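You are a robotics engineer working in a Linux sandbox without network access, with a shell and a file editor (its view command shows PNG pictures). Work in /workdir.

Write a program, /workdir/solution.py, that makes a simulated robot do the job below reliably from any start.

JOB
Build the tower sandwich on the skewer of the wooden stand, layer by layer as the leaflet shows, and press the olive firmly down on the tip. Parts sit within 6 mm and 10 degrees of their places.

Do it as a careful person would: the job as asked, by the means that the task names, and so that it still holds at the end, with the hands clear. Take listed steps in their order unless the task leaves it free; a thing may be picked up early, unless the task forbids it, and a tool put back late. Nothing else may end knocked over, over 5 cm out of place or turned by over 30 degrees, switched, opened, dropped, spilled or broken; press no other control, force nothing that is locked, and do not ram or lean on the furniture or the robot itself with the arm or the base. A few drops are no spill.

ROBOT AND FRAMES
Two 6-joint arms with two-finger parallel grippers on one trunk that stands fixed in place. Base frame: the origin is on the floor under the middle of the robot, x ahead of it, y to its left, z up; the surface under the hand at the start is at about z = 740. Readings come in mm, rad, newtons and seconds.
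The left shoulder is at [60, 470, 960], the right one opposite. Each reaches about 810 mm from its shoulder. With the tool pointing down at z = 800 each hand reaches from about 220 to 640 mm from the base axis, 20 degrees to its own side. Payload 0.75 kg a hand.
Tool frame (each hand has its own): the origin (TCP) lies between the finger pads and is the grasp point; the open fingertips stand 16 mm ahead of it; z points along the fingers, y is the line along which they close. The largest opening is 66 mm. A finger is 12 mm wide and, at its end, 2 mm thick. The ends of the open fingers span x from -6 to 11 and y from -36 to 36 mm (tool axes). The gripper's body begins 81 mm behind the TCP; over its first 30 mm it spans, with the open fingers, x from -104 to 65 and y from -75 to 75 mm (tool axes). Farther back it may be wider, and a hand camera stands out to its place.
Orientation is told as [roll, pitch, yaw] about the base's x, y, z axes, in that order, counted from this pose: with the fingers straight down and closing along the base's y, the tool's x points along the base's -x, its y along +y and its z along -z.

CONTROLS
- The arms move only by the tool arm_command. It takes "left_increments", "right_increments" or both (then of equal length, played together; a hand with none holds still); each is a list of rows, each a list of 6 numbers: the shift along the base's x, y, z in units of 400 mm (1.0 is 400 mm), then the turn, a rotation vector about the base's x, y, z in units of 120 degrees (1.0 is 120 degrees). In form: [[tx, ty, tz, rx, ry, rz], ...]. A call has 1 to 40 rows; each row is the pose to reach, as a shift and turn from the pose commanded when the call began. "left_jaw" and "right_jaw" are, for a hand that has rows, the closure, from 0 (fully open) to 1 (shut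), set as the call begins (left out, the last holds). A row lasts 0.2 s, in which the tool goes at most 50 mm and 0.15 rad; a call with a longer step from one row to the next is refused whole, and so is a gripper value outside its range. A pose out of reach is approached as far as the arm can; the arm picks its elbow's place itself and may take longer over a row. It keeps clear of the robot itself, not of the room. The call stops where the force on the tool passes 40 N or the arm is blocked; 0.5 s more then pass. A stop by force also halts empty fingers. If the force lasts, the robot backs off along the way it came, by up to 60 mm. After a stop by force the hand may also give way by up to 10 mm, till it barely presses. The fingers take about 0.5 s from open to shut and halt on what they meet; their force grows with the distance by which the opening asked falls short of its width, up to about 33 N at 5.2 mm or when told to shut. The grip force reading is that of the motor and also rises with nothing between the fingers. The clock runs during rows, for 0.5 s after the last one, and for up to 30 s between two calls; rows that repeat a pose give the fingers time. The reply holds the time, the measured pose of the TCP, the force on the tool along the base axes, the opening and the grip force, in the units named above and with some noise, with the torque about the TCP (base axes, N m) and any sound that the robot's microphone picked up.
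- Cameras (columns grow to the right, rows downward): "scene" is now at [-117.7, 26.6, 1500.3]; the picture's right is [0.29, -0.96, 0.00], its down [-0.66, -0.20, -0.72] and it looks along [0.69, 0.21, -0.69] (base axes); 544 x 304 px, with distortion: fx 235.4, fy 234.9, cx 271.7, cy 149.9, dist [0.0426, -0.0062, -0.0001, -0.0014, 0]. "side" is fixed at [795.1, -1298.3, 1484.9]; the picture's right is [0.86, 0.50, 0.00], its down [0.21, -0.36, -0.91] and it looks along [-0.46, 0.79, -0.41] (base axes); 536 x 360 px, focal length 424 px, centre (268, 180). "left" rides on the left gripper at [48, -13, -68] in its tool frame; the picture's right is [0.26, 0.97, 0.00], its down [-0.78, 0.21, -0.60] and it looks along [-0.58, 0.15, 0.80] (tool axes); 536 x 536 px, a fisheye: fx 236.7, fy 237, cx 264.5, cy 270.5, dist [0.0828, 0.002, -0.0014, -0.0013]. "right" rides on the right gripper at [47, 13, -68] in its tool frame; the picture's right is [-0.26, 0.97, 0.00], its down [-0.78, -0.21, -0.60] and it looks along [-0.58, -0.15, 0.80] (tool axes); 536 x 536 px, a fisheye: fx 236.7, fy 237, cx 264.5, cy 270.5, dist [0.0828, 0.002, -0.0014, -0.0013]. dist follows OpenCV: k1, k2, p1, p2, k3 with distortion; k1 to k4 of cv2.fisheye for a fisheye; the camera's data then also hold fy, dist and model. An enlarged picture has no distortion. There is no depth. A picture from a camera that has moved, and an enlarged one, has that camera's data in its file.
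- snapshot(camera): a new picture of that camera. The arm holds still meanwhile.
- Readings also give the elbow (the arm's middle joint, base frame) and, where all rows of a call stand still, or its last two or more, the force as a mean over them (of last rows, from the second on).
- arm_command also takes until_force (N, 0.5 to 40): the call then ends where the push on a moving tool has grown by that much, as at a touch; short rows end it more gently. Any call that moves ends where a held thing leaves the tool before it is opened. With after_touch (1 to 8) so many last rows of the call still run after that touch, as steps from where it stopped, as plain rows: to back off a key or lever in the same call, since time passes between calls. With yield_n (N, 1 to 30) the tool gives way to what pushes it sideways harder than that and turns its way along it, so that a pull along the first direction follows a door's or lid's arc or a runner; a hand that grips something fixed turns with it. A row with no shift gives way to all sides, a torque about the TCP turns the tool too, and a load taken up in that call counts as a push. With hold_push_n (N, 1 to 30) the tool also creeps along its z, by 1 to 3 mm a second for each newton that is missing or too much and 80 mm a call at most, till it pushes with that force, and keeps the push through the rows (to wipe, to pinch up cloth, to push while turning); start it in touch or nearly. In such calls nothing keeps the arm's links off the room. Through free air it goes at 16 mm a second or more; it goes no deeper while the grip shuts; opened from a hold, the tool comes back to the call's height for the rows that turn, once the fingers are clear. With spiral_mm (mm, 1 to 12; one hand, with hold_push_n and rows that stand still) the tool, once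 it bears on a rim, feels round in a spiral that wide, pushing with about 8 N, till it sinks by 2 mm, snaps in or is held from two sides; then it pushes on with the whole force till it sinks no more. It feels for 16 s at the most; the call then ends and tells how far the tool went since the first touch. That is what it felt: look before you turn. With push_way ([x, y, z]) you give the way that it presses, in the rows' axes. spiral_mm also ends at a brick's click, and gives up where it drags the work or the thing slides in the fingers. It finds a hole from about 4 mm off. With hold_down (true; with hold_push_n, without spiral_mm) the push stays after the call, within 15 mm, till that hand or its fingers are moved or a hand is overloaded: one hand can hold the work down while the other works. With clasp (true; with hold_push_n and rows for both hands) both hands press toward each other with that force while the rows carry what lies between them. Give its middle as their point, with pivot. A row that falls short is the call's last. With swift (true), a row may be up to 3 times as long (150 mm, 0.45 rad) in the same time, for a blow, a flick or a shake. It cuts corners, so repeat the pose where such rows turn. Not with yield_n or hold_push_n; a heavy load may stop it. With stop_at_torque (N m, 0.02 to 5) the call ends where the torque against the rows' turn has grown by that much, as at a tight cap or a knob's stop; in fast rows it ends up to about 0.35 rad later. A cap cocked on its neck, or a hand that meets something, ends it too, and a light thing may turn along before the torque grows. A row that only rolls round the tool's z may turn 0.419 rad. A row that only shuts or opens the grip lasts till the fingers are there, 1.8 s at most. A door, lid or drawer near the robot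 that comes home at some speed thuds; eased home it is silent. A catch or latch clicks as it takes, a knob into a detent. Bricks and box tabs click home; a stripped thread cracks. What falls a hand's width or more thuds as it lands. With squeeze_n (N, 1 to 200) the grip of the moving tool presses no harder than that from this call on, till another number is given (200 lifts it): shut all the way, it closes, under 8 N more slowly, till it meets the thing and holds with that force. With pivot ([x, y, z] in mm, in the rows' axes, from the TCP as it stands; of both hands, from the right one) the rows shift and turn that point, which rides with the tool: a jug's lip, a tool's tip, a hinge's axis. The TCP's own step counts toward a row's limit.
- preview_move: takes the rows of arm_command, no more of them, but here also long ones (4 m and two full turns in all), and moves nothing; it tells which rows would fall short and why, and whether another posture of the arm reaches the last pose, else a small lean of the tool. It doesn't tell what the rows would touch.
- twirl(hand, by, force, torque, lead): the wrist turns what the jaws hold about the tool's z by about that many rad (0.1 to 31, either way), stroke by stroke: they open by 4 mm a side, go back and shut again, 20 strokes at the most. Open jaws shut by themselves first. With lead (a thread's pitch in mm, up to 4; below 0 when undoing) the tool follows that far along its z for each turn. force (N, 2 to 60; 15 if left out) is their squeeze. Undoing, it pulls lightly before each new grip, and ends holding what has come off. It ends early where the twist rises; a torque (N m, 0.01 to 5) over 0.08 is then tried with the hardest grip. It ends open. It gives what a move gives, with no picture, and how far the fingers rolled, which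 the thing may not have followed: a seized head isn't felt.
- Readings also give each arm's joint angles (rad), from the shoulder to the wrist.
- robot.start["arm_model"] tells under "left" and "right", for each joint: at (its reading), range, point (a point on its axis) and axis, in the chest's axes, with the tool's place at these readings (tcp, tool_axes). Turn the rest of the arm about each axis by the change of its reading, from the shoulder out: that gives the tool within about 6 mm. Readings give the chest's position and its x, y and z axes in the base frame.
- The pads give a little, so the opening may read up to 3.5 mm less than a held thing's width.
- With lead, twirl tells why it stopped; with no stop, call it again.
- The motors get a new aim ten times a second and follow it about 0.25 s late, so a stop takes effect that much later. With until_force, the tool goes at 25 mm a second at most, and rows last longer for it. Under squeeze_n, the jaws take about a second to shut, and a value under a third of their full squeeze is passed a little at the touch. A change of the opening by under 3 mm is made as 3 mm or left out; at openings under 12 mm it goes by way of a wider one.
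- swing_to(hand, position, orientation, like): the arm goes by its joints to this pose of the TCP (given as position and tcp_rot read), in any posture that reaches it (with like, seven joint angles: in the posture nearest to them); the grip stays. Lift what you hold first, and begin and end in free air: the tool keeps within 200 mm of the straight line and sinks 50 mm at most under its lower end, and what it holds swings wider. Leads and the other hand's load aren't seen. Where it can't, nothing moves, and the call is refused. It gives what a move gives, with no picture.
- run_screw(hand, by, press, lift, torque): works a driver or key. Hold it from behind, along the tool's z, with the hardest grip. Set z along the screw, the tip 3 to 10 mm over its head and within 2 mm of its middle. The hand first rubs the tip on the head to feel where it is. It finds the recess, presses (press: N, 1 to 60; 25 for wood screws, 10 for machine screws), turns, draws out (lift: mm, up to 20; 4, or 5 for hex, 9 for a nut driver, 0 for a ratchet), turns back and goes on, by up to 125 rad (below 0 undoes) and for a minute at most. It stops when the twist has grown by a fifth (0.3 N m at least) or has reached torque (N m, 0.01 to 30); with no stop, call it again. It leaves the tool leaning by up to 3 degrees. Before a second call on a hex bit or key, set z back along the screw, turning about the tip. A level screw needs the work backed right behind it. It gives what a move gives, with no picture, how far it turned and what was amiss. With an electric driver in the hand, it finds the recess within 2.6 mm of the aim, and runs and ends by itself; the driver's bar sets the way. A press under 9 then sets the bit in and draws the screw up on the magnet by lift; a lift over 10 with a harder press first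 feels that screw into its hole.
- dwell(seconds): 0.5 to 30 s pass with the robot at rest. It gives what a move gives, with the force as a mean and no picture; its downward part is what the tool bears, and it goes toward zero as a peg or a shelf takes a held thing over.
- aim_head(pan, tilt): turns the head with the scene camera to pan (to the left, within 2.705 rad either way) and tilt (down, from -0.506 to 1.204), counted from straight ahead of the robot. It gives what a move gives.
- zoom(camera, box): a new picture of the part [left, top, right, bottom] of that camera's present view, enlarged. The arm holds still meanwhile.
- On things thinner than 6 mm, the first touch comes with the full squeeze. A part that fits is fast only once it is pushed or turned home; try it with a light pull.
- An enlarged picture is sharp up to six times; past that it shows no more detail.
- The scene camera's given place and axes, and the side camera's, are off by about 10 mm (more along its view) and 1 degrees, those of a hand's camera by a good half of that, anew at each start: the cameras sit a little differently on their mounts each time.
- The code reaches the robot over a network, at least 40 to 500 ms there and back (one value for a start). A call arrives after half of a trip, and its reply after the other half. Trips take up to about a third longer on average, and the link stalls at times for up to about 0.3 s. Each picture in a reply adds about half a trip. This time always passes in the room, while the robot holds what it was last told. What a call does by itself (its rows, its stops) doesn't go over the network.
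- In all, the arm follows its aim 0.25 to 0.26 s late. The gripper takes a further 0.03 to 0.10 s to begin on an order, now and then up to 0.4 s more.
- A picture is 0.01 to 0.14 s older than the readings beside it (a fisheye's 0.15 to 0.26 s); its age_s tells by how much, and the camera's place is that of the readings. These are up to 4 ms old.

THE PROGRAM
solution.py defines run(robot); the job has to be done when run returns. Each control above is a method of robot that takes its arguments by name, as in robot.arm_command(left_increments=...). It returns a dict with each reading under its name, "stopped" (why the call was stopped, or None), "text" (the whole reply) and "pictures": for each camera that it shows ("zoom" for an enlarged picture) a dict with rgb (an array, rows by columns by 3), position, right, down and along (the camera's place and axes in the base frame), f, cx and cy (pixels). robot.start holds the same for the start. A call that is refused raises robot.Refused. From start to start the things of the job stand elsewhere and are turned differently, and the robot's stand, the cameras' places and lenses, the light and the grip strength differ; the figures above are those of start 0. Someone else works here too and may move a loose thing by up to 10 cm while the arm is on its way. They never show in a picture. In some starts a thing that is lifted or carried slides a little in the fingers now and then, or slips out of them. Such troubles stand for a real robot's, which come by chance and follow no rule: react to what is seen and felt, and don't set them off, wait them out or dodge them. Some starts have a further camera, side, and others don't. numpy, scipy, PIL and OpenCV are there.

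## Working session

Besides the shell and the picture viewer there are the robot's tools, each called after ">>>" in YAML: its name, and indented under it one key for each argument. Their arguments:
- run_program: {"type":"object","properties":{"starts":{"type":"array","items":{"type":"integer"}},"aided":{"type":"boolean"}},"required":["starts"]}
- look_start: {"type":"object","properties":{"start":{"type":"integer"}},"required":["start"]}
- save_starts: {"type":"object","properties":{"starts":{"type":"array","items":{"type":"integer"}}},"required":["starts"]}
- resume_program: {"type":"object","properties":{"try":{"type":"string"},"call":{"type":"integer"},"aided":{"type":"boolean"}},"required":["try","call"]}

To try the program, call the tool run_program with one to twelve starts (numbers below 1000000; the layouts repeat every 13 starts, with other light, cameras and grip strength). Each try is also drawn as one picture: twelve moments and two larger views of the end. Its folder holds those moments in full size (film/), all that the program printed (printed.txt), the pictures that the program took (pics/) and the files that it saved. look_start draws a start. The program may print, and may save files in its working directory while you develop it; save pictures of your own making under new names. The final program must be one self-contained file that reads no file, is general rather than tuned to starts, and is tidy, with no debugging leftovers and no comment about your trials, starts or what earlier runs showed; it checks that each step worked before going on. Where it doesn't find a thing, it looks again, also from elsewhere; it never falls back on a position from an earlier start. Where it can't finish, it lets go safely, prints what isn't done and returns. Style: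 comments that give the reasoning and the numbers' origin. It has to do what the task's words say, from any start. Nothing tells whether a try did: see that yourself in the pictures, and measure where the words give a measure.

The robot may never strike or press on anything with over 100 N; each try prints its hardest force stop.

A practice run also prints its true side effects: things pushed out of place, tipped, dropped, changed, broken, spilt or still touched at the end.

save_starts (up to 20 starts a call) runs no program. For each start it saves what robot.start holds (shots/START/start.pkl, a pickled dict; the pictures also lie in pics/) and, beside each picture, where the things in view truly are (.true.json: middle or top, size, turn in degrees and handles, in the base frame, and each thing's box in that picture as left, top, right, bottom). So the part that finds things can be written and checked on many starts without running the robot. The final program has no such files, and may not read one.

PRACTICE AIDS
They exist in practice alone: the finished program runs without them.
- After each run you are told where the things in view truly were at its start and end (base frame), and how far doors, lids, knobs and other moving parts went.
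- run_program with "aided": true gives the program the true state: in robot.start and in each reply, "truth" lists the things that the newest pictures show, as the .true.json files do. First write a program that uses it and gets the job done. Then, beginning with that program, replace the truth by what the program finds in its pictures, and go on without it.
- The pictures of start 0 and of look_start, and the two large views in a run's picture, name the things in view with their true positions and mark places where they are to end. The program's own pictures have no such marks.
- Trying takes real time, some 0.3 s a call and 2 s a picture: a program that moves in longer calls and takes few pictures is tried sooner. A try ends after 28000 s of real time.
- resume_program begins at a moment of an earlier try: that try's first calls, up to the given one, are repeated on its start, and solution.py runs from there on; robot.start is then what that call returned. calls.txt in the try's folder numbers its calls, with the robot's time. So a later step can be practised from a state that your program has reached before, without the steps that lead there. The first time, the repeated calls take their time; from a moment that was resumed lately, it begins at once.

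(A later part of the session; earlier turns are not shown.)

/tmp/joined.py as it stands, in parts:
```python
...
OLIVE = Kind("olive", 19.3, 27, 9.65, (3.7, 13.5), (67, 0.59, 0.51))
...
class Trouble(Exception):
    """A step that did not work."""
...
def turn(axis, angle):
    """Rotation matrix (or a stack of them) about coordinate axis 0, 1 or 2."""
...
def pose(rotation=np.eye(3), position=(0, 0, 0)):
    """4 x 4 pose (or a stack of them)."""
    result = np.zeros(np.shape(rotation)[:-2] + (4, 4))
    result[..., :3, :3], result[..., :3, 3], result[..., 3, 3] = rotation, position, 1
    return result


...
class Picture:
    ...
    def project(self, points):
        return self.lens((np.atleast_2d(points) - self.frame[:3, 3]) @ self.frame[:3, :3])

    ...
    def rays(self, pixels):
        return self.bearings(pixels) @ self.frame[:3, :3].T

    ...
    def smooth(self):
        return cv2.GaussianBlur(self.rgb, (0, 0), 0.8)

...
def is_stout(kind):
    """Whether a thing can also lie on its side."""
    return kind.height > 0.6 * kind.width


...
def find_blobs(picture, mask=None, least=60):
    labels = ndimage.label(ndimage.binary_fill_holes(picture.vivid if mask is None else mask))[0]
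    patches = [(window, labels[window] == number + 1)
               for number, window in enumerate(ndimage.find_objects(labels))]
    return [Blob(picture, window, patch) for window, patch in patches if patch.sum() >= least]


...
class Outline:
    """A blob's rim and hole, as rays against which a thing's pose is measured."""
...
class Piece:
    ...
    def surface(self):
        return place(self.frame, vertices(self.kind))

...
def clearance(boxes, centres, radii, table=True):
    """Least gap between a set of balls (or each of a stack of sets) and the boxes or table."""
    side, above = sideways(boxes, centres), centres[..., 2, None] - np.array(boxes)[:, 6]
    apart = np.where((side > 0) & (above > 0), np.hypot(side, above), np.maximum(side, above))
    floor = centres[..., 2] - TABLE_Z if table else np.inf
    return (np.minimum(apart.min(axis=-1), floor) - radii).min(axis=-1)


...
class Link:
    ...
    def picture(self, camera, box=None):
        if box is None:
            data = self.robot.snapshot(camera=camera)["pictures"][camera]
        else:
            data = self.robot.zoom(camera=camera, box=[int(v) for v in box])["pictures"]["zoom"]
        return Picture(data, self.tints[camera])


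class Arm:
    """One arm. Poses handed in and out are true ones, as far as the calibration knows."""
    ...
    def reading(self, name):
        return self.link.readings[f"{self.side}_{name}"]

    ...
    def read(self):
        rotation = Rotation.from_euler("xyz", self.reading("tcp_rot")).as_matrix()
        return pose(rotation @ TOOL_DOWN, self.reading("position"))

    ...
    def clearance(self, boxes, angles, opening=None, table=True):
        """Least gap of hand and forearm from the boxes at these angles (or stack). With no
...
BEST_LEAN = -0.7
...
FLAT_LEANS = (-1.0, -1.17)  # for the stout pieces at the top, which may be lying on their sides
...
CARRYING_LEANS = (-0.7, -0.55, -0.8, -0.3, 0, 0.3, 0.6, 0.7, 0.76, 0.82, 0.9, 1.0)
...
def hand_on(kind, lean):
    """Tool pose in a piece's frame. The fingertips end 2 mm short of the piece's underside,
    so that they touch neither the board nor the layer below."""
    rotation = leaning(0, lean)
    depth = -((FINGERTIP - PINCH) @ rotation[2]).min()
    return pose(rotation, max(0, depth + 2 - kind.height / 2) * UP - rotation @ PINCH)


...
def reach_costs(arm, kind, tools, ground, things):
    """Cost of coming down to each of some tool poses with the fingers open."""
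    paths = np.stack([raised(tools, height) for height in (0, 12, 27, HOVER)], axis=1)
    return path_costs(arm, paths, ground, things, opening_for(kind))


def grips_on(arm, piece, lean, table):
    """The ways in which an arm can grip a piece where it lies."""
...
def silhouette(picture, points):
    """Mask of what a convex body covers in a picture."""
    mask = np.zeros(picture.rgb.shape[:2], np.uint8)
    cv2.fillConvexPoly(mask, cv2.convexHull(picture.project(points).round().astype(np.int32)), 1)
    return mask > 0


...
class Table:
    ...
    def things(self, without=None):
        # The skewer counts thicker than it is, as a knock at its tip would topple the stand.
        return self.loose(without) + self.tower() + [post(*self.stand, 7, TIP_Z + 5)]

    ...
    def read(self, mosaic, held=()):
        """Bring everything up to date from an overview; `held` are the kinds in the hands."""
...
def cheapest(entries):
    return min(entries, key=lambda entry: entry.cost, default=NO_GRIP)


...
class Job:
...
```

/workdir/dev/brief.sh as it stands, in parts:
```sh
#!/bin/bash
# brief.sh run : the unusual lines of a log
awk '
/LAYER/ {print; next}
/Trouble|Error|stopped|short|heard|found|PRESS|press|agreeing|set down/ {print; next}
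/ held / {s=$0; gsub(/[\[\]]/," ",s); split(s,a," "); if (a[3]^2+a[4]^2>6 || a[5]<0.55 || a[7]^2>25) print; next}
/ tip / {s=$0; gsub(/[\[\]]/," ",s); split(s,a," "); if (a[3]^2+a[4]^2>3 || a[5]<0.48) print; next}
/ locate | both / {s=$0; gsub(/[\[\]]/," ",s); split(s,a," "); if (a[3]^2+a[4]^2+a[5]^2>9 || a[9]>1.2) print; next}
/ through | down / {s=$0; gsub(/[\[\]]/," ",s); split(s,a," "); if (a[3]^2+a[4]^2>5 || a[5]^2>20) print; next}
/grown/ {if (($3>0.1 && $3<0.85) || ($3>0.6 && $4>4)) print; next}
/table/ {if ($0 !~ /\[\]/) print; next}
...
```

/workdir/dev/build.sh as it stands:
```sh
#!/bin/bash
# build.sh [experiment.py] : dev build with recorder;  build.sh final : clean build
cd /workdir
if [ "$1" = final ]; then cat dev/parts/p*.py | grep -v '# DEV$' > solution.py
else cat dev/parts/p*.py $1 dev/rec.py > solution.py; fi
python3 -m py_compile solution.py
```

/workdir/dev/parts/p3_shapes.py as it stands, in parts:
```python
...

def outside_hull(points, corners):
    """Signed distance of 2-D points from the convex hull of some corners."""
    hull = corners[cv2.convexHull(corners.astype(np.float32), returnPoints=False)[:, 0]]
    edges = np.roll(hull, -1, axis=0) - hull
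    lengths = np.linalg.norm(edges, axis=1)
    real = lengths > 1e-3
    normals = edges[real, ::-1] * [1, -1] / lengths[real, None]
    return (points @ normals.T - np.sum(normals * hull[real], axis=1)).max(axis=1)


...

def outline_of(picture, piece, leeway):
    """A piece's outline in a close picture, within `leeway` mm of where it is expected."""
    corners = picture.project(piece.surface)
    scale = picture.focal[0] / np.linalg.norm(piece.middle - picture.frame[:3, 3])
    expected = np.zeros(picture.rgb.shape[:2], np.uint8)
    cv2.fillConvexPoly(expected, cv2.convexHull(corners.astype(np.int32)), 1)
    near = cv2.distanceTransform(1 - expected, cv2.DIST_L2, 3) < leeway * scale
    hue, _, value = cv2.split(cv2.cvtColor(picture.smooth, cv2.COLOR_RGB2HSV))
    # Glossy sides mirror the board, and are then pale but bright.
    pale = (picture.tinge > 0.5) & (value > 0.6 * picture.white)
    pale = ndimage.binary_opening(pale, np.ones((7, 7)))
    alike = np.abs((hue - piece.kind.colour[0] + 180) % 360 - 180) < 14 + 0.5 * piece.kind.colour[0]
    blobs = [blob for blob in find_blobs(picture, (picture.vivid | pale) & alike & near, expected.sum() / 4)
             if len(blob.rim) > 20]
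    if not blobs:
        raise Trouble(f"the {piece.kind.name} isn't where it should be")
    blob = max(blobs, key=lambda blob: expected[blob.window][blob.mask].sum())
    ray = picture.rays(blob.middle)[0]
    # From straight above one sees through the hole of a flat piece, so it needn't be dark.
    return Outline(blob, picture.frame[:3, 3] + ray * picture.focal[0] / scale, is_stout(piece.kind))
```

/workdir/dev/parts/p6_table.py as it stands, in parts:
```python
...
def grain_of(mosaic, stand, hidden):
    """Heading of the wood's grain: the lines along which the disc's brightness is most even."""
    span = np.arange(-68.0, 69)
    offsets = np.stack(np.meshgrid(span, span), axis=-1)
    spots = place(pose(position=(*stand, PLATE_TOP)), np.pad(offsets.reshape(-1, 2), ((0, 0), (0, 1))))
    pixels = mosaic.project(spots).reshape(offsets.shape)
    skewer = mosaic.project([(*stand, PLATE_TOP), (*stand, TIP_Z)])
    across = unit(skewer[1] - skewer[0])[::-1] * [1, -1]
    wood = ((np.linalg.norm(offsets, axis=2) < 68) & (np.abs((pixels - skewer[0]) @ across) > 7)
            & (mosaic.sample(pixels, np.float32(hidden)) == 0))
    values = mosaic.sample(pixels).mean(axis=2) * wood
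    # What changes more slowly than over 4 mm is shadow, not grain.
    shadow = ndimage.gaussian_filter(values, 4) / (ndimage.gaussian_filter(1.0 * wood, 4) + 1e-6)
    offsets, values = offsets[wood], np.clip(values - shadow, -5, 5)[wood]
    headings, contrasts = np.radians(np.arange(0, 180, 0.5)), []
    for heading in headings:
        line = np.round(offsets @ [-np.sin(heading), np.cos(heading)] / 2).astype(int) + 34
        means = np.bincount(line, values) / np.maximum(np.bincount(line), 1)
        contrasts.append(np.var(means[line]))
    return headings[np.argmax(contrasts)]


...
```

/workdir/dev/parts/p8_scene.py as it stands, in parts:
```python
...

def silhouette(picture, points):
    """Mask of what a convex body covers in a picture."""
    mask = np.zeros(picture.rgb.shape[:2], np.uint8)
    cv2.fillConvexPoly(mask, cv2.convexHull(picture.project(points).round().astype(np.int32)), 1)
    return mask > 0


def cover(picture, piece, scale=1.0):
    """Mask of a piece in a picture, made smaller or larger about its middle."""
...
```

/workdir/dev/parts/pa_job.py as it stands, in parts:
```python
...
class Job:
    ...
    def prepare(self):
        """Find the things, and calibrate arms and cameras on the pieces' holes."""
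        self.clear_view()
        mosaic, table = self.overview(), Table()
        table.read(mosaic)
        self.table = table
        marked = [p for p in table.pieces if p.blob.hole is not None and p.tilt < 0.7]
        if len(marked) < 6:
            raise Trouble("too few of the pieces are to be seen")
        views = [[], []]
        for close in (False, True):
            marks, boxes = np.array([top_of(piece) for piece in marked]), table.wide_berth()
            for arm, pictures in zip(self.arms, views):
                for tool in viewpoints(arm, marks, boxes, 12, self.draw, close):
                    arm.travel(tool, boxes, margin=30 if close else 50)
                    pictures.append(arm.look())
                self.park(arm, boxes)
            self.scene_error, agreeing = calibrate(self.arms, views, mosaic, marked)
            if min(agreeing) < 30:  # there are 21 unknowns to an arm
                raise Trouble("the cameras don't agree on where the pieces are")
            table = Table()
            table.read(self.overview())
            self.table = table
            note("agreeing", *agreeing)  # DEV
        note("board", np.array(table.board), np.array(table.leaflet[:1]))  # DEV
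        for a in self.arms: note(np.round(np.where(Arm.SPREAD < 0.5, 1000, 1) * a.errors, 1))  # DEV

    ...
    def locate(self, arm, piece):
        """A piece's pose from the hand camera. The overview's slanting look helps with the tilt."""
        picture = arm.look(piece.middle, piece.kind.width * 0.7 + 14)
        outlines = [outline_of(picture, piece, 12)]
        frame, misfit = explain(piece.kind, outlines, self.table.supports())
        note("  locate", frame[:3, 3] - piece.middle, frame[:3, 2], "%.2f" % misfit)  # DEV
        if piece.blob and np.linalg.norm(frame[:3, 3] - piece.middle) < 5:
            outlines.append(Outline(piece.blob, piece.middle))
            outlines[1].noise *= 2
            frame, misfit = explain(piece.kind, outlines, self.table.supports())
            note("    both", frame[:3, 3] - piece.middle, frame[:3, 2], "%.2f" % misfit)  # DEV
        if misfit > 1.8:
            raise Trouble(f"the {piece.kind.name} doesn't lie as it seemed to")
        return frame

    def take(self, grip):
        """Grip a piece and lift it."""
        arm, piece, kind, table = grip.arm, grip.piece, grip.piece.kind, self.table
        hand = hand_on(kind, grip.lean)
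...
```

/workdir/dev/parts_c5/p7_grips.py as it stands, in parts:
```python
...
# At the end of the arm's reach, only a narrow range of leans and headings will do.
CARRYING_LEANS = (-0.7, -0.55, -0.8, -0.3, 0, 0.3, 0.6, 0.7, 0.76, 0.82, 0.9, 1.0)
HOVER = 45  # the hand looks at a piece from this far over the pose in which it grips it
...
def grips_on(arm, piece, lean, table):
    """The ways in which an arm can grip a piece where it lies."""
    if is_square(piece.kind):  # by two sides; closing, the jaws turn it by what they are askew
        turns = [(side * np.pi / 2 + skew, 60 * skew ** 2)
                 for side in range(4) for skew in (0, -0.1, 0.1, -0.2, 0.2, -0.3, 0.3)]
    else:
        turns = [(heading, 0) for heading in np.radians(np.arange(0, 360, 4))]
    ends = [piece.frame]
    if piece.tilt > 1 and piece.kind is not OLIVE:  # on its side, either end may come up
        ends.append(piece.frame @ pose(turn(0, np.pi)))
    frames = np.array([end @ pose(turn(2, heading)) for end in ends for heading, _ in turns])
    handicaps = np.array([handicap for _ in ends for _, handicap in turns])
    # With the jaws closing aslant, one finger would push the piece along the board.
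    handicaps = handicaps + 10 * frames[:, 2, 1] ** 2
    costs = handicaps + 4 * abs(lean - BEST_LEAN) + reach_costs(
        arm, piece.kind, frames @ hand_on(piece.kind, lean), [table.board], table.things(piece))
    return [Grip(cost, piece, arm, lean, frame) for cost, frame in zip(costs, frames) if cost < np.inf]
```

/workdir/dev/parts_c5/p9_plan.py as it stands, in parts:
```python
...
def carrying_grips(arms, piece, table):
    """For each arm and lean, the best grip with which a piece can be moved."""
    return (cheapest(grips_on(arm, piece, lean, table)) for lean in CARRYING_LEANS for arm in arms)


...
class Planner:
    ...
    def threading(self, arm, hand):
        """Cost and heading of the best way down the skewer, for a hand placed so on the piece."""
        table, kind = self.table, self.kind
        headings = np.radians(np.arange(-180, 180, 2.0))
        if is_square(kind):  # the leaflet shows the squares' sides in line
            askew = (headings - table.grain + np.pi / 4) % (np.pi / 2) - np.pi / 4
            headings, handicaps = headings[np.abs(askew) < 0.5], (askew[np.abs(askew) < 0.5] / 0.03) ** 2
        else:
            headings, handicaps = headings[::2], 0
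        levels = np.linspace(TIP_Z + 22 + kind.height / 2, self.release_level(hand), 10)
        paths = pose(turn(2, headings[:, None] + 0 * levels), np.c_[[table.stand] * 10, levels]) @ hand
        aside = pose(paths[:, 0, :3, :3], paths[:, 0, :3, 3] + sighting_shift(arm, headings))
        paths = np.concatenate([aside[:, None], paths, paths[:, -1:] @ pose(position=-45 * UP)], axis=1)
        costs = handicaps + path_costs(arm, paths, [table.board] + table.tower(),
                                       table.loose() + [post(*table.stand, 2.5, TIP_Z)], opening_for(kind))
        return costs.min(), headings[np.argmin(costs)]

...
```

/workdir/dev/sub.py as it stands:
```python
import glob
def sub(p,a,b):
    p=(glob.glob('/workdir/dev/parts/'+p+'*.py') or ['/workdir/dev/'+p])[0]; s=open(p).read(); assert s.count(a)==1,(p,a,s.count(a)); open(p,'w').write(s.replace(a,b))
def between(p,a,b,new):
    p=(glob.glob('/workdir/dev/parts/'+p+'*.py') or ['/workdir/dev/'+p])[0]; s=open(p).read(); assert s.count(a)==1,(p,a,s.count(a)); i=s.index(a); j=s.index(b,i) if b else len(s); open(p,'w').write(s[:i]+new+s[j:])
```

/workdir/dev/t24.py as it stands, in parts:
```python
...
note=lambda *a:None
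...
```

```bash
cd /workdir && cat > /tmp/e1.py <<'E'
exec(open('/workdir/dev/sub.py').read())
sub('p9','''            headings, handicaps = headings[np.abs(askew) < 0.5], (askew[np.abs(askew) < 0.5] / 0.03) ** 2
''','''            in_line = np.abs(askew) < 0.07  # 4 of the 10 degrees that are allowed
            headings, handicaps = headings[in_line], (askew[in_line] / 0.03) ** 2
''')
sub('p6','''    return headings[np.argmax(contrasts)]''','''    return headings[np.argmax(contrasts)] + 0.03  # the grain slants by 2 degrees to the stand's axes''')
sub('pa','''if min(agreeing) < 30:  # there are 21 unknowns to an arm''','''if min(agreeing) < 25:  # each gives two figures, and an arm has 21 unknowns''')
# supports count as ground
sub('p7','''    costs = handicaps + 4 * abs(lean - BEST_LEAN) + reach_costs(
        arm, piece.kind, frames @ hand_on(piece.kind, lean), [table.board], table.things(piece))
''','''    things = table.things(piece)
    beneath = [box for box in things if box.top < piece.surface[:, 2].max() - 3
               and clearance([box], piece.surface, 0, table=False) < 4]
    costs = handicaps + 4 * abs(lean - BEST_LEAN) + reach_costs(
        arm, piece.kind, frames @ hand_on(piece.kind, lean), [table.board] + beneath,
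        [box for box in things if box not in beneath])
''')
between('p3','def outline_of(',None,'''def part_from(picture, patch, apart):
    """Cut a piece out of a patch of colour in which it has merged with what it lies on or by.
    `apart` is each pixel's distance in mm from where it is expected, below zero within."""
    labels = np.select([~patch, apart > 0, apart > -5], [cv2.GC_BGD, cv2.GC_PR_BGD, cv2.GC_PR_FGD], cv2.GC_FGD)
    labels = cv2.grabCut(picture.smooth[::2, ::2].clip(0, 255).astype(np.uint8), np.uint8(labels[::2, ::2]),
                         None, None, None, 4, cv2.GC_INIT_WITH_MASK)[0]
    kept = np.float32((labels == cv2.GC_FGD) | (labels == cv2.GC_PR_FGD))
    return ndimage.binary_opening(cv2.resize(kept, patch.shape[::-1]) > 0.5, np.ones((7, 7)))


def outline_of(picture, piece, leeway):
    """A piece's outline in a close picture, within `leeway` mm of where it is expected."""
    scale = picture.focal[0] / np.linalg.norm(piece.middle - picture.frame[:3, 3])
    expected = silhouette(picture, piece.surface)
    apart = (ndimage.distance_transform_edt(~expected) - ndimage.distance_transform_edt(expected)) / scale

    def best_blob(mask):
        blobs = [blob for blob in find_blobs(picture, mask, expected.sum() / 4) if len(blob.rim) > 20]
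        if not blobs:
            raise Trouble(f"the {piece.kind.name} isn't where it should be")
        return max(blobs, key=lambda blob: expected[blob.window][blob.mask].sum())

    hue, _, value = cv2.split(cv2.cvtColor(picture.smooth, cv2.COLOR_RGB2HSV))
    # Glossy sides mirror the board, and are then pale but bright.
    pale = (picture.tinge > 0.5) & (value > 0.6 * picture.white)
    pale = ndimage.binary_opening(pale, np.ones((7, 7)))
    alike = np.abs((hue - piece.kind.colour[0] + 180) % 360 - 180) < 14 + 0.5 * piece.kind.colour[0]
    patch = ndimage.binary_fill_holes((picture.vivid | pale) & alike & (apart < leeway))
    blob = best_blob(patch)
    if np.mean(apart[blob.window][blob.mask] > leeway - 2) > 0.005:
        note("  merged")  # DEV
        blob = best_blob(part_from(picture, patch, apart))
    ray = picture.rays(blob.middle)[0]
    # From straight above one sees through the hole of a flat piece, so it needn't be dark.
    return Outline(blob, picture.frame[:3, 3] + ray * picture.focal[0] / scale, is_stout(piece.kind))
''')
sub('p8','''def silhouette(picture, points):
    """Mask of what a convex body covers in a picture."""
    mask = np.zeros(picture.rgb.shape[:2], np.uint8)
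    cv2.fillConvexPoly(mask, cv2.convexHull(picture.project(points).round().astype(np.int32)), 1)
    return mask > 0


''','')
sub('p3','''def outside_hull(''','''def silhouette(picture, points):
    """Mask of what a convex body covers in a picture."""
    mask = np.zeros(picture.rgb.shape[:2], np.uint8)
    cv2.fillConvexPoly(mask, cv2.convexHull(picture.project(points).round().astype(np.int32)), 1)
    return mask > 0


def outside_hull(''')
sub('pa','''            raise Trouble(f"the {piece.kind.name} doesn't lie as it seemed to")
        return frame
''','''            raise Trouble(f"the {piece.kind.name} doesn't lie as it seemed to")
        if piece.kind is OLIVE and abs(frame[2, 2]) < 0.5:  # on its side: the end with no hole is its top
            if (frame[:3, 2] @ outlines[0].axes[:, 2] < 0) != (outlines[0].hole is None):
                frame = frame @ pose(turn(0, np.pi))
        return frame
''')
sub('p9','''    return (cheapest(grips_on(arm, piece, lean, table)) for lean in CARRYING_LEANS for arm in arms)''',
'''    leans = CARRYING_LEANS + FLAT_LEANS * is_stout(piece.kind)
    return (cheapest(grips_on(arm, piece, lean, table)) for lean in leans for arm in arms)''')
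sub('p7','0.82, 0.9, 1.0)','0.82, 0.9, 1.0, 1.17)')
E
python3 /tmp/e1.py
cat > dev/exp_drop.py <<'E'


# ---- experiment: let pieces fall on purpose, to practise the recovery
_follow = Arm.follow
_rng = np.random.default_rng()
_count = Counter()
def _dropping(self, path, rest=3, opening=None, **options):
    k = self.held and self.held.kind
    if k and opening is None and len(path) > 1 and not _count[k.name] and _count["all"] < 9:
        mid = (self.tool @ self.held.frame)[:3, 3]
        far = len(path) > 8
        if np.linalg.norm(mid[:2] - JOB.table.stand) > 8 and _rng.random() < (0.12 if not far else 0.3) * (2.5 if is_stout(k) else 1):
            _count[k.name] += 1; _count["all"] += 1
            cut = int(len(path) * _rng.uniform(0.3, 1.0))
            _follow(self, list(path)[:max(cut, 1)], 0)
            note("DROP", k.name, (self.tool @ self.held.frame)[:3, 3])
            _follow(self, [], 2, min(self.reading("width") + 12, 66)); _follow(self, [], 5, 0)
            return "stopped: dropped on purpose"
    return _follow(self, path, rest, opening, **options)
Arm.follow = _dropping
_init = Job.__init__
def _keep(self, robot):
    global JOB
    _init(self, robot); JOB = self
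Job.__init__ = _keep
ATTEMPTS = 7
E
sed -i 's/Trouble|Error|/Trouble|DROP|merged|Error|/' dev/brief.sh; cat dev/t24.py
```

```text
exec(open('/workdir/dev/load.py').read()); exec(open('/workdir/dev/locs.py').read())
note=lambda *a:None
for run in sys.argv[1:]:
    job=offline(run,70); first=[i+1 for i,l in enumerate(job.rp.log) if l[0]=='snapshot' and l[1]['camera']=='scene'][0]
    t=time.time(); T0=Table(); T0.read(job.mosaic(first)); print(run,len(T0.pieces),'%.1f s'%(time.time()-t),[(str(p),round(p.tilt,2)) for p in T0.pieces if p.tilt>0.01])
    for c,P,piece,job in locs(run):
        near=[p for p in T0.pieces if p.kind is piece.kind and np.linalg.norm(p.middle-piece.middle)<10]
        if near: piece=near[0]
        T=job.table; T.pieces=[p for p in T.pieces if np.linalg.norm(p.middle-piece.middle)>12]
        try: o=outline_of(P,piece,12)
        except Trouble as e: print(c,e); continue
        f,mis=explain(piece.kind,[o],T.supports()); s='%4d %-12s t%.2f %s t%.2f m%.2f'%(c,piece.kind.name[:12],piece.tilt,np.round(f[:3,3]-piece.middle,1),np.arccos(abs(f[2,2])),mis)
        if near:
            o2=Outline(piece.blob,piece.middle); o2.noise*=2; f,mis=explain(piece.kind,[o,o2],T.supports()); s+=' | %s t%.2f m%.2f'%(np.round(f[:3,3]-piece.middle,1),np.arccos(abs(f[2,2])),mis)
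        print(s)
```

```bash
cd /workdir && time python3 dev/t24.py 021_start7 | cut -c1-150 && dev/build.sh dev/exp_drop.py
```

```text
021_start7 19 3.0 s [('cheddar at (641, -211, 751)', np.float64(0.24)), ('tomato at (625, -323, 753)', np.float64(0.39))]
 138 large toast  t0.00 [-0.1  0.4 -0. ] t0.00 m0.42 | [-0.1  0.3 -0. ] t0.00 m0.24
 168 chicken patt t0.00 [ 0.1  0.  -0. ] t0.00 m0.43 | [ 0.1  0.  -0. ] t0.00 m0.43
 201 cheddar      t0.00 [-0.1 -0.3 -0. ] t0.00 m1.03 | [-0.  -0.2 -0. ] t0.00 m0.61
 234 tomato       t0.39 [-1.2  0.2  0.5] t0.41 m0.87 | [-1.2  0.2  0.5] t0.41 m0.55
 266 large toast  t0.00 [-0.2  0.5  0. ] t0.00 m0.43 | [-0.2  0.5 -0. ] t0.00 m0.26
 297 omelette     t0.00 [ 0.4  0.6 -0. ] t0.00 m0.52 | [ 0.4  0.5 -0. ] t0.00 m0.41
 328 sausage      t0.00 [-0.6 -0.2 -0. ] t0.00 m0.65 | [-0.5 -0.1 -0. ] t0.00 m0.51
 359 tomato       t0.00 [-0.5 -0.6  0. ] t0.00 m0.60 | [-0.4 -0.5  0. ] t0.00 m0.34
 392 medium toast t0.00 [ 0.2  0.4 -0. ] t0.00 m0.57 | [ 0.2  0.4 -0. ] t0.00 m0.35
 423 cheddar      t0.24 [ 0.4 -0.4 -0.5] t0.25 m0.47 | [ 0.4 -0.4 -0.5] t0.25 m0.41
 455 sausage      t0.00 [-0.7 -0.4 -0. ] t0.00 m1.00 | [-0.6 -0.3 -0. ] t0.00 m0.57
 485 cucumber     t0.00 [ 0.1  0.  -0. ] t0.00 m0.88 | [ 0.1  0.  -0. ] t0.00 m0.67
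 514 medium toast t0.00 [ 0.4 -0.5 -0. ] t0.00 m0.42 | [ 0.3 -0.5 -0. ] t0.00 m0.33
 545 cucumber     t0.00 [-1.  -0.6 -0. ] t0.00 m1.02 | [-0.8 -0.6 -0. ] t0.00 m0.73
 576 small toast  t0.00 [-0.1  0.4 -0. ] t0.00 m0.62 | [-0.   0.4 -0. ] t0.00 m0.33
 604 frankfurter  t0.00 [0.2 0.7 0. ] t0.00 m0.80 | [0.1 0.2 0. ] t0.00 m0.43
 634 small toast  t0.00 [ 0.1  0.3 -0. ] t0.00 m0.58 | [ 0.1  0.2 -0. ] t0.00 m0.45
 662 cherry tomat t0.00 [-0.3 -0.1 -0. ] t0.00 m0.22 | [-0.2 -0.1 -0. ] t0.00 m0.19
 691 olive        t0.00 [ 2.7 -1.1  0. ] t0.00 m0.09 | [ 2.7 -1.1 -0. ] t0.00 m0.26
real	0m31.104s
user	0m41.354s
sys	0m1.751s
```

>>> run_program:
  starts: [26,15,24,16,17]

```text
start 26: the program ran to its end; ended at 1895 s after 1119 calls; force stops 0; side effects: none; picture: runs/022_start26/film.png
truly, at the start (base frame, mm): wooden skewer stand middle [515.0, 106.0, 874.0], turned 87.0 degrees; large toast square middle [628.0, 313.0, 758.0], turned -92.0 degrees; chicken patty middle [645.0, 197.0, 758.0], turned 87.0 degrees; cheddar square middle [351.0, -79.0, 756.0], turned 150.0 degrees; tomato round middle [644.0, -289.0, 756.0], turned -111.0 degrees; large toast square middle [674.0, 440.0, 757.0], turned -151.0 degrees; omelette square middle [502.0, 242.0, 757.0], turned 10.0 degrees; sausage round middle [457.0, -296.0, 757.0], turned 160.0 degrees; tomato round middle [683.0, -191.0, 752.0], turned 71.0 degrees; medium toast square middle [367.0, 288.0, 758.0], turned 124.0 degrees; cheddar square middle [629.0, -116.0, 756.0], turned -83.0 degrees; sausage round middle [514.0, -190.0, 757.0], turned -2.0 degrees; cucumber round middle [392.0, -231.0, 756.0], turned 80.0 degrees; medium toast square middle [522.0, 479.0, 758.0], turned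 -121.0 degrees; cucumber round middle [390.0, -165.0, 756.0], turned 51.0 degrees; small toast square middle [364.0, 208.0, 758.0], turned 119.0 degrees
truly, at the end (base frame, mm): wooden skewer stand middle [515.0, 106.0, 874.0], turned 87.0 degrees; large toast square middle [513.0, 106.0, 821.0], turned -92.0 degrees; chicken patty middle [514.0, 108.0, 791.0], turned 137.0 degrees; cheddar square middle [514.0, 107.0, 802.0], turned -93.0 degrees; tomato round middle [514.0, 107.0, 811.0], turned -84.0 degrees; large toast square middle [515.0, 107.0, 778.0], turned 88.0 degrees; omelette square middle [513.0, 107.0, 833.0], turned -2.0 degrees; sausage round middle [514.0, 107.0, 883.0], turned 51.0 degrees; tomato round middle [514.0, 107.0, 853.0], turned 152.0 degrees; medium toast square middle [515.0, 107.0, 904.0], turned -3.0 degrees; cheddar square middle [514.0, 107.0, 874.0], turned -3.0 degrees; sausage round middle [515.0, 107.0, 843.0], turned -28.0 degrees; cucumber round middle [516.0, 107.0, 893.0], turned 7.0 degrees; medium toast square middle [515.0, 106.0, 863.0], turned -94.0 degrees; cucumber round middle [515.0, 105.0, 914.0], turned -139.0 degrees; small toast square middle [513.0, 107.0, 953.0], turned 87.0 degrees
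Layer 1: the left arm stopped: dropped on purpose.
Layer 4: the right arm stopped: dropped on purpose.
Layer 5: the left arm stopped: dropped on purpose.
Layer 7: the right arm stopped: dropped on purpose.
Layer 12: the left arm stopped: dropped on purpose.
Layer 12: the cucumber can't be gripped as planned.
Layer 13: the left arm stopped: dropped on purpose.
Layer 15: the left arm stopped: dropped on purpose.
Layer 18: the left arm stopped: dropped on purpose.
All layers are on the skewer, and the olive has snapped home.
real 1634 s {'arm_command': 1141, 'aim_head': 0, 'dwell': 0, 'snapshot': 89, 'zoom': 243} cpu 158 MB 750

start 15: the program ran to its end; ended at 1606 s after 956 calls; force stops 0; side effects: none; picture: runs/022_start15/film.png
truly, at the start (base frame, mm): wooden skewer stand middle [450.0, 90.0, 874.0], turned -90.0 degrees; large toast square middle [705.0, 395.0, 746.0], turned 20.0 degrees; chicken patty middle [573.0, 150.0, 758.0], turned -103.0 degrees; cheddar square middle [294.0, -53.0, 754.0], turned 129.0 degrees; tomato round middle [535.0, -241.0, 756.0], turned 157.0 degrees; large toast square middle [610.0, 513.0, 758.0], turned 53.0 degrees; omelette square middle [449.0, 230.0, 757.0], turned -114.0 degrees; sausage round middle [611.0, -315.0, 757.0], turned 6.0 degrees; tomato round middle [560.0, -160.0, 756.0], turned -91.0 degrees; medium toast square middle [305.0, 372.0, 758.0], turned -100.0 degrees; cheddar square middle [710.0, -192.0, 744.0], turned 87.0 degrees; sausage round middle [364.0, -219.0, 757.0], turned -100.0 degrees; cucumber round middle [419.0, -307.0, 756.0], turned -5.0 degrees; medium toast square middle [475.0, 419.0, 758.0], turned -43.0 degrees; cucumber round middle [375.0,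 -160.0, 756.0], turned -86.0 degrees; small toast square middle [314.0, 16.0, 758.0], turned -128.0 degrees
truly, at the end (base frame, mm): wooden skewer stand middle [450.0, 90.0, 874.0], turned -90.0 degrees; large toast square middle [449.0, 88.0, 821.0], turned 2.0 degrees; chicken patty middle [449.0, 90.0, 791.0], turned 106.0 degrees; cheddar square middle [449.0, 91.0, 802.0], turned -90.0 degrees; tomato round middle [449.0, 90.0, 811.0], turned 102.0 degrees; large toast square middle [449.0, 91.0, 778.0], turned 180.0 degrees; omelette square middle [449.0, 89.0, 833.0], turned -89.0 degrees; sausage round middle [449.0, 89.0, 883.0], turned 3.0 degrees; tomato round middle [449.0, 90.0, 853.0], turned -9.0 degrees; medium toast square middle [450.0, 90.0, 863.0], turned -90.0 degrees; cheddar square middle [450.0, 91.0, 874.0], turned 89.0 degrees; sausage round middle [448.0, 90.0, 843.0], turned -169.0 degrees; cucumber round middle [450.0, 90.0, 914.0], turned -155.0 degrees; medium toast square middle [449.0, 90.0, 904.0], turned -90.0 degrees; cucumber round middle [449.0, 89.0, 893.0], turned -31.0 degrees; small toast square middle [450.0, 90.0, 953.0], turned 90.0 degrees
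Layer 1: the left arm stopped: dropped on purpose.
Layer 2: the left arm stopped: dropped on purpose.
Layer 3: the left arm stopped: dropped on purpose.
Layer 6: the left arm stopped: dropped on purpose.
Layer 8: the right arm stopped: dropped on purpose.
Layer 9: the left arm stopped: dropped on purpose.
Layer 11: the right arm stopped: dropped on purpose.
Layer 12: the right arm stopped: dropped on purpose.
Layer 12: the cucumber can't be gripped as planned.
Layer 15: the left arm stopped: dropped on purpose.
All layers are on the skewer, and the olive has snapped home.
real 1384 s {'arm_command': 927, 'aim_head': 0, 'dwell': 0, 'snapshot': 85, 'zoom': 230} cpu 136 MB 753

start 24: the program ran to its end; ended at 2265 s after 976 calls; force stops 0; side effects: tower cucumber is still touched; picture: runs/022_start24/film.png
truly, at the start (base frame, mm): wooden skewer stand middle [404.0, 54.0, 874.0], turned 2.0 degrees; large toast square middle [560.0, 340.0, 758.0], turned -90.0 degrees; chicken patty middle [567.0, 202.0, 758.0], turned 5.0 degrees; cheddar square middle [292.0, -96.0, 753.0], turned -99.0 degrees; tomato round middle [599.0, -317.0, 756.0], turned 106.0 degrees; large toast square middle [582.0, 459.0, 758.0], turned 52.0 degrees; omelette square middle [465.0, 245.0, 757.0], turned -91.0 degrees; sausage round middle [488.0, -230.0, 757.0], turned 149.0 degrees; tomato round middle [408.0, -297.0, 756.0], turned 92.0 degrees; medium toast square middle [381.0, 317.0, 758.0], turned 42.0 degrees; cheddar square middle [666.0, -209.0, 744.0], turned -169.0 degrees; sausage round middle [558.0, -195.0, 757.0], turned -81.0 degrees; cucumber round middle [339.0, -240.0, 756.0], turned 53.0 degrees; medium toast square middle [353.0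, 509.0, 758.0], turned 5.0 degrees; cucumber round middle [375.0, -160.0, 756.0], turned -86.0 degrees; small toast square middle [313.0, 189.0, 758.0], turned -62.0 degrees
truly, at the end (base frame, mm): wooden skewer stand middle [404.0, 54.0, 874.0], turned 2.0 degrees; large toast square middle [402.0, 53.0, 821.0], turned -88.0 degrees; chicken patty middle [402.0, 55.0, 791.0], turned -18.0 degrees; cheddar square middle [404.0, 54.0, 802.0], turned -180.0 degrees; tomato round middle [404.0, 53.0, 853.0], turned 142.0 degrees; large toast square middle [404.0, 54.0, 778.0], turned 90.0 degrees; omelette square middle [403.0, 53.0, 833.0], turned 2.0 degrees; sausage round middle [403.0, 52.0, 843.0], turned -124.0 degrees; tomato round middle [405.0, 54.0, 811.0], turned 148.0 degrees; medium toast square middle [404.0, 55.0, 904.0], turned 0.0 degrees; cheddar square middle [402.0, 53.0, 874.0], turned -89.0 degrees; sausage round middle [403.0, 53.0, 883.0], turned -38.0 degrees; medium toast square middle [403.0, 54.0, 863.0], turned 91.0 degrees; small toast square middle [313.0, 189.0, 758.0], turned -62.0 degrees; frankfurter piece middle [459.0, 306.0, 760.0], turned -94.0 degrees; small toast square middle [491.0, 423.0, 758.0], turned -157.0 degrees
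Layer 5: the left arm stopped: dropped on purpose.
Layer 6: the left arm stopped: dropped on purpose.
Layer 10: the right arm stopped: dropped on purpose.
Layer 14: the right arm stopped: dropped on purpose.
Layer 14: no cucumber lies where it can be gripped.
Layer 14: no cucumber lies where it can be gripped.
Layer 14: no cucumber lies where it can be gripped.
Layer 14: no cucumber lies where it can be gripped.
Layer 14: no cucumber lies where it can be gripped.
Layer 14: no cucumber lies where it can be gripped.
Layer 14: no cucumber lies where it can be gripped.
Not done: cucumber, small toast, frankfurter, small toast, cherry tomato, olive, pressing the olive down.
real 1857 s {'arm_command': 1258, 'aim_head': 1, 'dwell': 1, 'snapshot': 231, 'zoom': 205} cpu 156 MB 753

start 16: the program ran to its end; ended at 2376 s after 1171 calls; force stops 0; side effects: none; picture: runs/022_start16/film.png
truly, at the start (base frame, mm): wooden skewer stand middle [450.0, 90.0, 874.0], turned -90.0 degrees; large toast square middle [577.0, 337.0, 758.0], turned 77.0 degrees; chicken patty middle [538.0, 217.0, 758.0], turned 110.0 degrees; cheddar square middle [417.0, -122.0, 756.0], turned 20.0 degrees; tomato round middle [627.0, -171.0, 754.0], turned 88.0 degrees; large toast square middle [507.0, 513.0, 758.0], turned -66.0 degrees; omelette square middle [392.0, 294.0, 757.0], turned 59.0 degrees; sausage round middle [454.0, -263.0, 757.0], turned -123.0 degrees; tomato round middle [554.0, -218.0, 756.0], turned 115.0 degrees; medium toast square middle [306.0, 376.0, 758.0], turned -171.0 degrees; cheddar square middle [542.0, -80.0, 756.0], turned 158.0 degrees; sausage round middle [322.0, -225.0, 757.0], turned 102.0 degrees; cucumber round middle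 [374.0, -305.0, 756.0], turned 81.0 degrees; medium toast square middle [475.0, 351.0, 758.0], turned -28.0 degrees; cucumber round middle [387.0, -240.0, 756.0], turned -82.0 degrees; small toast square middle [336.0, 115.0, 758.0], turned 12.0 degrees
truly, at the end (base frame, mm): wooden skewer stand middle [450.0, 90.0, 874.0], turned -90.0 degrees; large toast square middle [450.0, 89.0, 821.0], turned -1.0 degrees; chicken patty middle [449.0, 91.0, 791.0], turned 178.0 degrees; cheddar square middle [450.0, 89.0, 874.0], turned -91.0 degrees; tomato round middle [450.0, 90.0, 853.0], turned 118.0 degrees; large toast square middle [451.0, 89.0, 778.0], turned -1.0 degrees; omelette square middle [448.0, 90.0, 833.0], turned 180.0 degrees; sausage round middle [451.0, 88.0, 883.0], turned -171.0 degrees; tomato round middle [449.0, 89.0, 811.0], turned 105.0 degrees; medium toast square middle [450.0, 90.0, 904.0], turned -3.0 degrees; cheddar square middle [449.0, 90.0, 802.0], turned -1.0 degrees; sausage round middle [449.0, 90.0, 843.0], turned -161.0 degrees; cucumber round middle [450.0, 89.0, 914.0], turned 23.0 degrees; medium toast square middle [449.0, 90.0, 863.0], turned 89.0 degrees; cucumber round middle [450.0, 90.0, 893.0], turned 17.0 degrees; small toast square middle [449.0, 90.0, 953.0], turned 90.0 degrees
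Layer 2: the left arm stopped: dropped on purpose.
Layer 3: the right arm stopped: dropped on purpose.
Layer 16: the left arm stopped: dropped on purpose.
Layer 18: the left arm stopped: dropped on purpose.
Layer 18: the cherry tomato can't be gripped as planned.
Layer 19: the left arm stopped: dropped on purpose.
Layer 19: no olive lies where it can be gripped.
Layer 19: no olive lies where it can be gripped.
Layer 19: no olive lies where it can be gripped.
Layer 19: no olive lies where it can be gripped.
Layer 19: no olive lies where it can be gripped.
Layer 19: no olive lies where it can be gripped.
Layer 19: no olive lies where it can be gripped.
Not done: olive, pressing the olive down.
real 1885 s {'arm_command': 1260, 'aim_head': 1, 'dwell': 0, 'snapshot': 210, 'zoom': 224} cpu 185 MB 752

start 17: the program ran to its end; ended at 1411 s after 891 calls; force stops 0; side effects: none; picture: runs/022_start17/film.png
truly, at the start (base frame, mm): wooden skewer stand middle [438.0, 41.0, 874.0], turned -91.0 degrees; large toast square middle [677.0, 368.0, 746.0], turned -16.0 degrees; chicken patty middle [568.0, 125.0, 758.0], turned -171.0 degrees; cheddar square middle [291.0, -118.0, 756.0], turned -23.0 degrees; tomato round middle [608.0, -321.0, 754.0], turned 58.0 degrees; large toast square middle [546.0, 339.0, 758.0], turned -113.0 degrees; omelette square middle [468.0, 204.0, 757.0], turned 125.0 degrees; sausage round middle [474.0, -231.0, 757.0], turned -141.0 degrees; tomato round middle [543.0, -211.0, 756.0], turned -92.0 degrees; medium toast square middle [358.0, 284.0, 758.0], turned 104.0 degrees; cheddar square middle [508.0, -113.0, 756.0], turned 87.0 degrees; sausage round middle [430.0, -363.0, 757.0], turned 164.0 degrees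; cucumber round middle [357.0, -358.0, 756.0], turned -108.0 degrees; medium toast square middle [345.0, 414.0, 758.0], turned -12.0 degrees; cucumber round middle [383.0, -280.0, 756.0], turned -64.0 degrees; small toast square middle [297.0, 94.0, 758.0], turned -158.0 degrees
truly, at the end (base frame, mm): wooden skewer stand middle [438.0, 41.0, 874.0], turned -91.0 degrees; large toast square middle [437.0, 40.0, 821.0], turned 90.0 degrees; chicken patty middle [439.0, 40.0, 791.0], turned -116.0 degrees; cheddar square middle [438.0, 40.0, 802.0], turned -91.0 degrees; tomato round middle [438.0, 40.0, 811.0], turned 81.0 degrees; large toast square middle [437.0, 42.0, 778.0], turned 179.0 degrees; omelette square middle [437.0, 40.0, 833.0], turned 90.0 degrees; sausage round middle [436.0, 41.0, 843.0], turned 158.0 degrees; tomato round middle [437.0, 41.0, 853.0], turned -37.0 degrees; medium toast square middle [437.0, 41.0, 863.0], turned -178.0 degrees; cheddar square middle [438.0, 41.0, 874.0], turned -89.0 degrees; sausage round middle [438.0, 40.0, 883.0], turned -145.0 degrees; cucumber round middle [437.0, 40.0, 914.0], turned -38.0 degrees; medium toast square middle [438.0, 41.0, 904.0], turned 178.0 degrees; cucumber round middle [438.0, 41.0, 893.0], turned -24.0 degrees; small toast square middle [438.0, 41.0, 953.0], turned -91.0 degrees
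Layer 5: the left arm stopped: dropped on purpose.
Layer 9: the left arm stopped: dropped on purpose.
Layer 10: the right arm stopped: dropped on purpose.
Layer 12: the right arm stopped: dropped on purpose.
Layer 15: the left arm stopped: dropped on purpose.
Layer 16: the left arm stopped: dropped on purpose.
Layer 18: the right arm stopped: dropped on purpose.
Layer 19: the right arm stopped: dropped on purpose.
Layer 19: no olive lies where it can be gripped.
Layer 19: no olive lies where it can be gripped.
Layer 19: no olive lies where it can be gripped.
Layer 19: no olive lies where it can be gripped.
Layer 19: no olive lies where it can be gripped.
Layer 19: no olive lies where it can be gripped.
Layer 19: no olive lies where it can be gripped.
Not done: olive, pressing the olive down.
real 1242 s {'arm_command': 795, 'aim_head': 0, 'dwell': 0, 'snapshot': 93, 'zoom': 213} cpu 137 MB 752
```

```bash
cd /workdir; for r in 24 16 17; do echo == $r; dev/brief.sh 022_start$r | grep -v "  press" | awk '/DROP/{n=0; buf=""} {buf=buf "\n" $0; n++; if(n<=12) keep=buf} END{print keep}' | cut -c1-150; done; for r in 26 15 24 16 17; do grep -A6 DROP runs/022_start$r/log.txt | grep -E "DROP|found" | cut -c1-90| paste - - | head -12; done
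```

```text
== 24

 639 DROP cucumber [ 364.36   67.37 1017.67]
 640   [heard: thud, thud]
 641 <run_path>.Trouble: the right arm stopped: dropped on purpose < advance:1973 thread:1888 aim:1877 glide:866 arrive:871
 650   grown? 0.21 27.2 [36.43  0.53  0.81]
 650 table 13 [405.5   58.66] 2.7 5 ['cucumber']
 690 <run_path>.Trouble: no cucumber lies where it can be gripped < advance:1967 choose:1752
 697   grown? 0.21 27.0 [36.63  0.53  0.81]
 697 table 13 [405.49  58.65] 2.7 5 ['cucumber']
 738 <run_path>.Trouble: no cucumber lies where it can be gripped < advance:1967 choose:1752
 745   grown? 0.21 27.0 [36.62  0.53  0.81]
 745 table 13 [405.5   58.66] 2.7 5 ['cucumber']
 786 <run_path>.Trouble: no cucumber lies where it can be gripped < advance:1967 choose:1752
== 16

 831 DROP olive [ 508.99   59.24 1025.84]
 832   [heard: thud]
 833 <run_path>.Trouble: the left arm stopped: dropped on purpose < advance:1973 thread:1888 aim:1872 travel:951 arrive:871
 841 table 18 [448.85  92.89] 90.2 0 ['olive']
 882 <run_path>.Trouble: no olive lies where it can be gripped < advance:1967 choose:1752
 889 table 18 [448.85  92.89] 90.2 0 ['olive']
 931 <run_path>.Trouble: no olive lies where it can be gripped < advance:1967 choose:1752
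 938 table 18 [448.86  92.88] 90.2 0 ['olive']
 978 <run_path>.Trouble: no olive lies where it can be gripped < advance:1967 choose:1752
 985 table 18 [448.86  92.89] 90.2 0 ['olive']
1026 <run_path>.Trouble: no olive lies where it can be gripped < advance:1967 choose:1752
1033 table 18 [448.86  92.89] 90.2 0 ['olive']
== 17

 839 DROP olive [513.62  12.69 992.03]
 840   [heard: thud]
 841 <run_path>.Trouble: the right arm stopped: dropped on purpose < advance:1973 thread:1888 aim:1872 travel:951 arrive:871
 849   found olive at (598, -6, 762) tilt 1.57
 849 <run_path>.Trouble: no olive lies where it can be gripped < advance:1967 choose:1752
 856 <run_path>.Trouble: no olive lies where it can be gripped < advance:1967 choose:1752
 863 <run_path>.Trouble: no olive lies where it can be gripped < advance:1967 choose:1752
 870 <run_path>.Trouble: no olive lies where it can be gripped < advance:1967 choose:1752
 877 <run_path>.Trouble: no olive lies where it can be gripped < advance:1967 choose:1752
 884 <run_path>.Trouble: no olive lies where it can be gripped < advance:1967 choose:1752
 891 <run_path>.Trouble: no olive lies where it can be gripped < advance:1967 choose:1752
 149 DROP olive [ 496.85  177.28 1061.77]	 159   found olive at (638, 352, 765) tilt 0.00
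 270 DROP tomato [ 634.74 -291.03  780.4 ]	 281   found tomato at (635, -291, 757) tilt 0.00
 340 DROP large toast [620.16 311.01 762.7 ]	 366   found large toast at (416, -25, 758) tilt 0.00
 439 DROP sausage [ 499.17 -159.92  860.9 ]	 449   found sausage at (498, -155, 762) tilt 0.28
 715 DROP cucumber [ 441.85   57.09 1028.54]	 726   found cucumber at (439, 58, 768) tilt 0.84
 799 DROP medium toast [428.75  97.51 955.07]	 809   found medium toast at (418, 89, 770) tilt 0.48
 906 DROP small toast [ 499.33  118.15 1029.28]	 916   found small toast at (396, 309, 758) tilt 0.00
1016 DROP cherry tomato [418.28 174.22 793.45]	1027   found cherry tomato at (419, 173, 763) tilt 0.00
 149 DROP large toast [ 435.79   85.33 1021.41]	 160   found large toast at (391, 55, 778) tilt 0.00
 202 DROP chicken patty [ 509.03  129.35 1053.45]	 212   found chicken patty at (510, 125, 779) tilt 0.00
 253 DROP cheddar [289.99 -46.36 770.16]	 263   found cheddar at (289, -47, 754) tilt 0.34
 369 DROP omelette [445.19 201.17 881.65]	 379   found omelette at (445, 201, 758) tilt 0.00
 449 DROP tomato [ 559.92 -150.37  782.84]	 460   found tomato at (560, -152, 757) tilt 0.00
 500 DROP medium toast [460.57 222.55 951.25]	 510   found medium toast at (460, 222, 758) tilt 0.00
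 607 DROP sausage [531.43 -95.87 898.39]	 617   found sausage at (531, -97, 757) tilt 0.00
 656 DROP cucumber [390.22  45.39 998.89]	 666   found cucumber at (359, 17, 762) tilt 0.31
 775 DROP small toast [361.11 467.42 770.4 ]	 785   found small toast at (361, 468, 758) tilt 0.00
 276 DROP large toast [ 496.34  106.13 1053.15]	 286   found large toast at (496, 106, 758) tilt 0.00
 352 DROP omelette [ 481.27   95.19 1049.42]	 362   found omelette at (489, 98, 768) tilt 0.50
 497 DROP cheddar [ 668.18 -204.95  764.56]	 508   found cheddar at (669, -204, 744) tilt 0.00
 639 DROP cucumber [ 364.36   67.37 1017.67]	
 184 DROP chicken patty [518.92 153.12 919.98]	 194   found olive at (594, 46, 765) tilt 0.00
 194   found chicken patty at (579, 94, 759) tilt 0.00	 236 DROP cheddar [427.02 -52.05 827.42]
 246   found cheddar at (443, -44, 756) tilt 0.00	 684 DROP frankfurter [288.11 288.79 768.72]
 694   found frankfurter at (286, 287, 753) tilt 0.62	 764 DROP cherry tomato [329.63 -52.5  866.1 ]
 774   found cherry tomato at (315, -62, 765) tilt 1.57	 831 DROP olive [ 508.99   59.24 1025.84]
 283 DROP large toast [617.76 175.18 960.59]	 293   found large toast at (636, 165, 752) tilt 0.20
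 424 DROP medium toast [387.11 209.6  869.98]	 434   found medium toast at (388, 209, 758) tilt 0.00
 474 DROP cheddar [406.24 -16.67 994.89]	 484   found cheddar at (402, -25, 772) tilt 0.60
 554 DROP cucumber [ 429.53 -247.83  821.82]	 564   found cucumber at (431, -243, 756) tilt 0.00
 663 DROP small toast [409.49 463.23 792.16]	 673   found small toast at (408, 462, 758) tilt 0.00
 711 DROP frankfurter [254.73  55.88 842.86]	 721   found frankfurter at (265, 69, 748) tilt 0.00
 787 DROP cherry tomato [400.32 -89.65 862.55]	 797   found cherry tomato at (391, -101, 765) tilt 1.57
 839 DROP olive [513.62  12.69 992.03]	 849   found olive at (598, -6, 762) tilt 1.57
```

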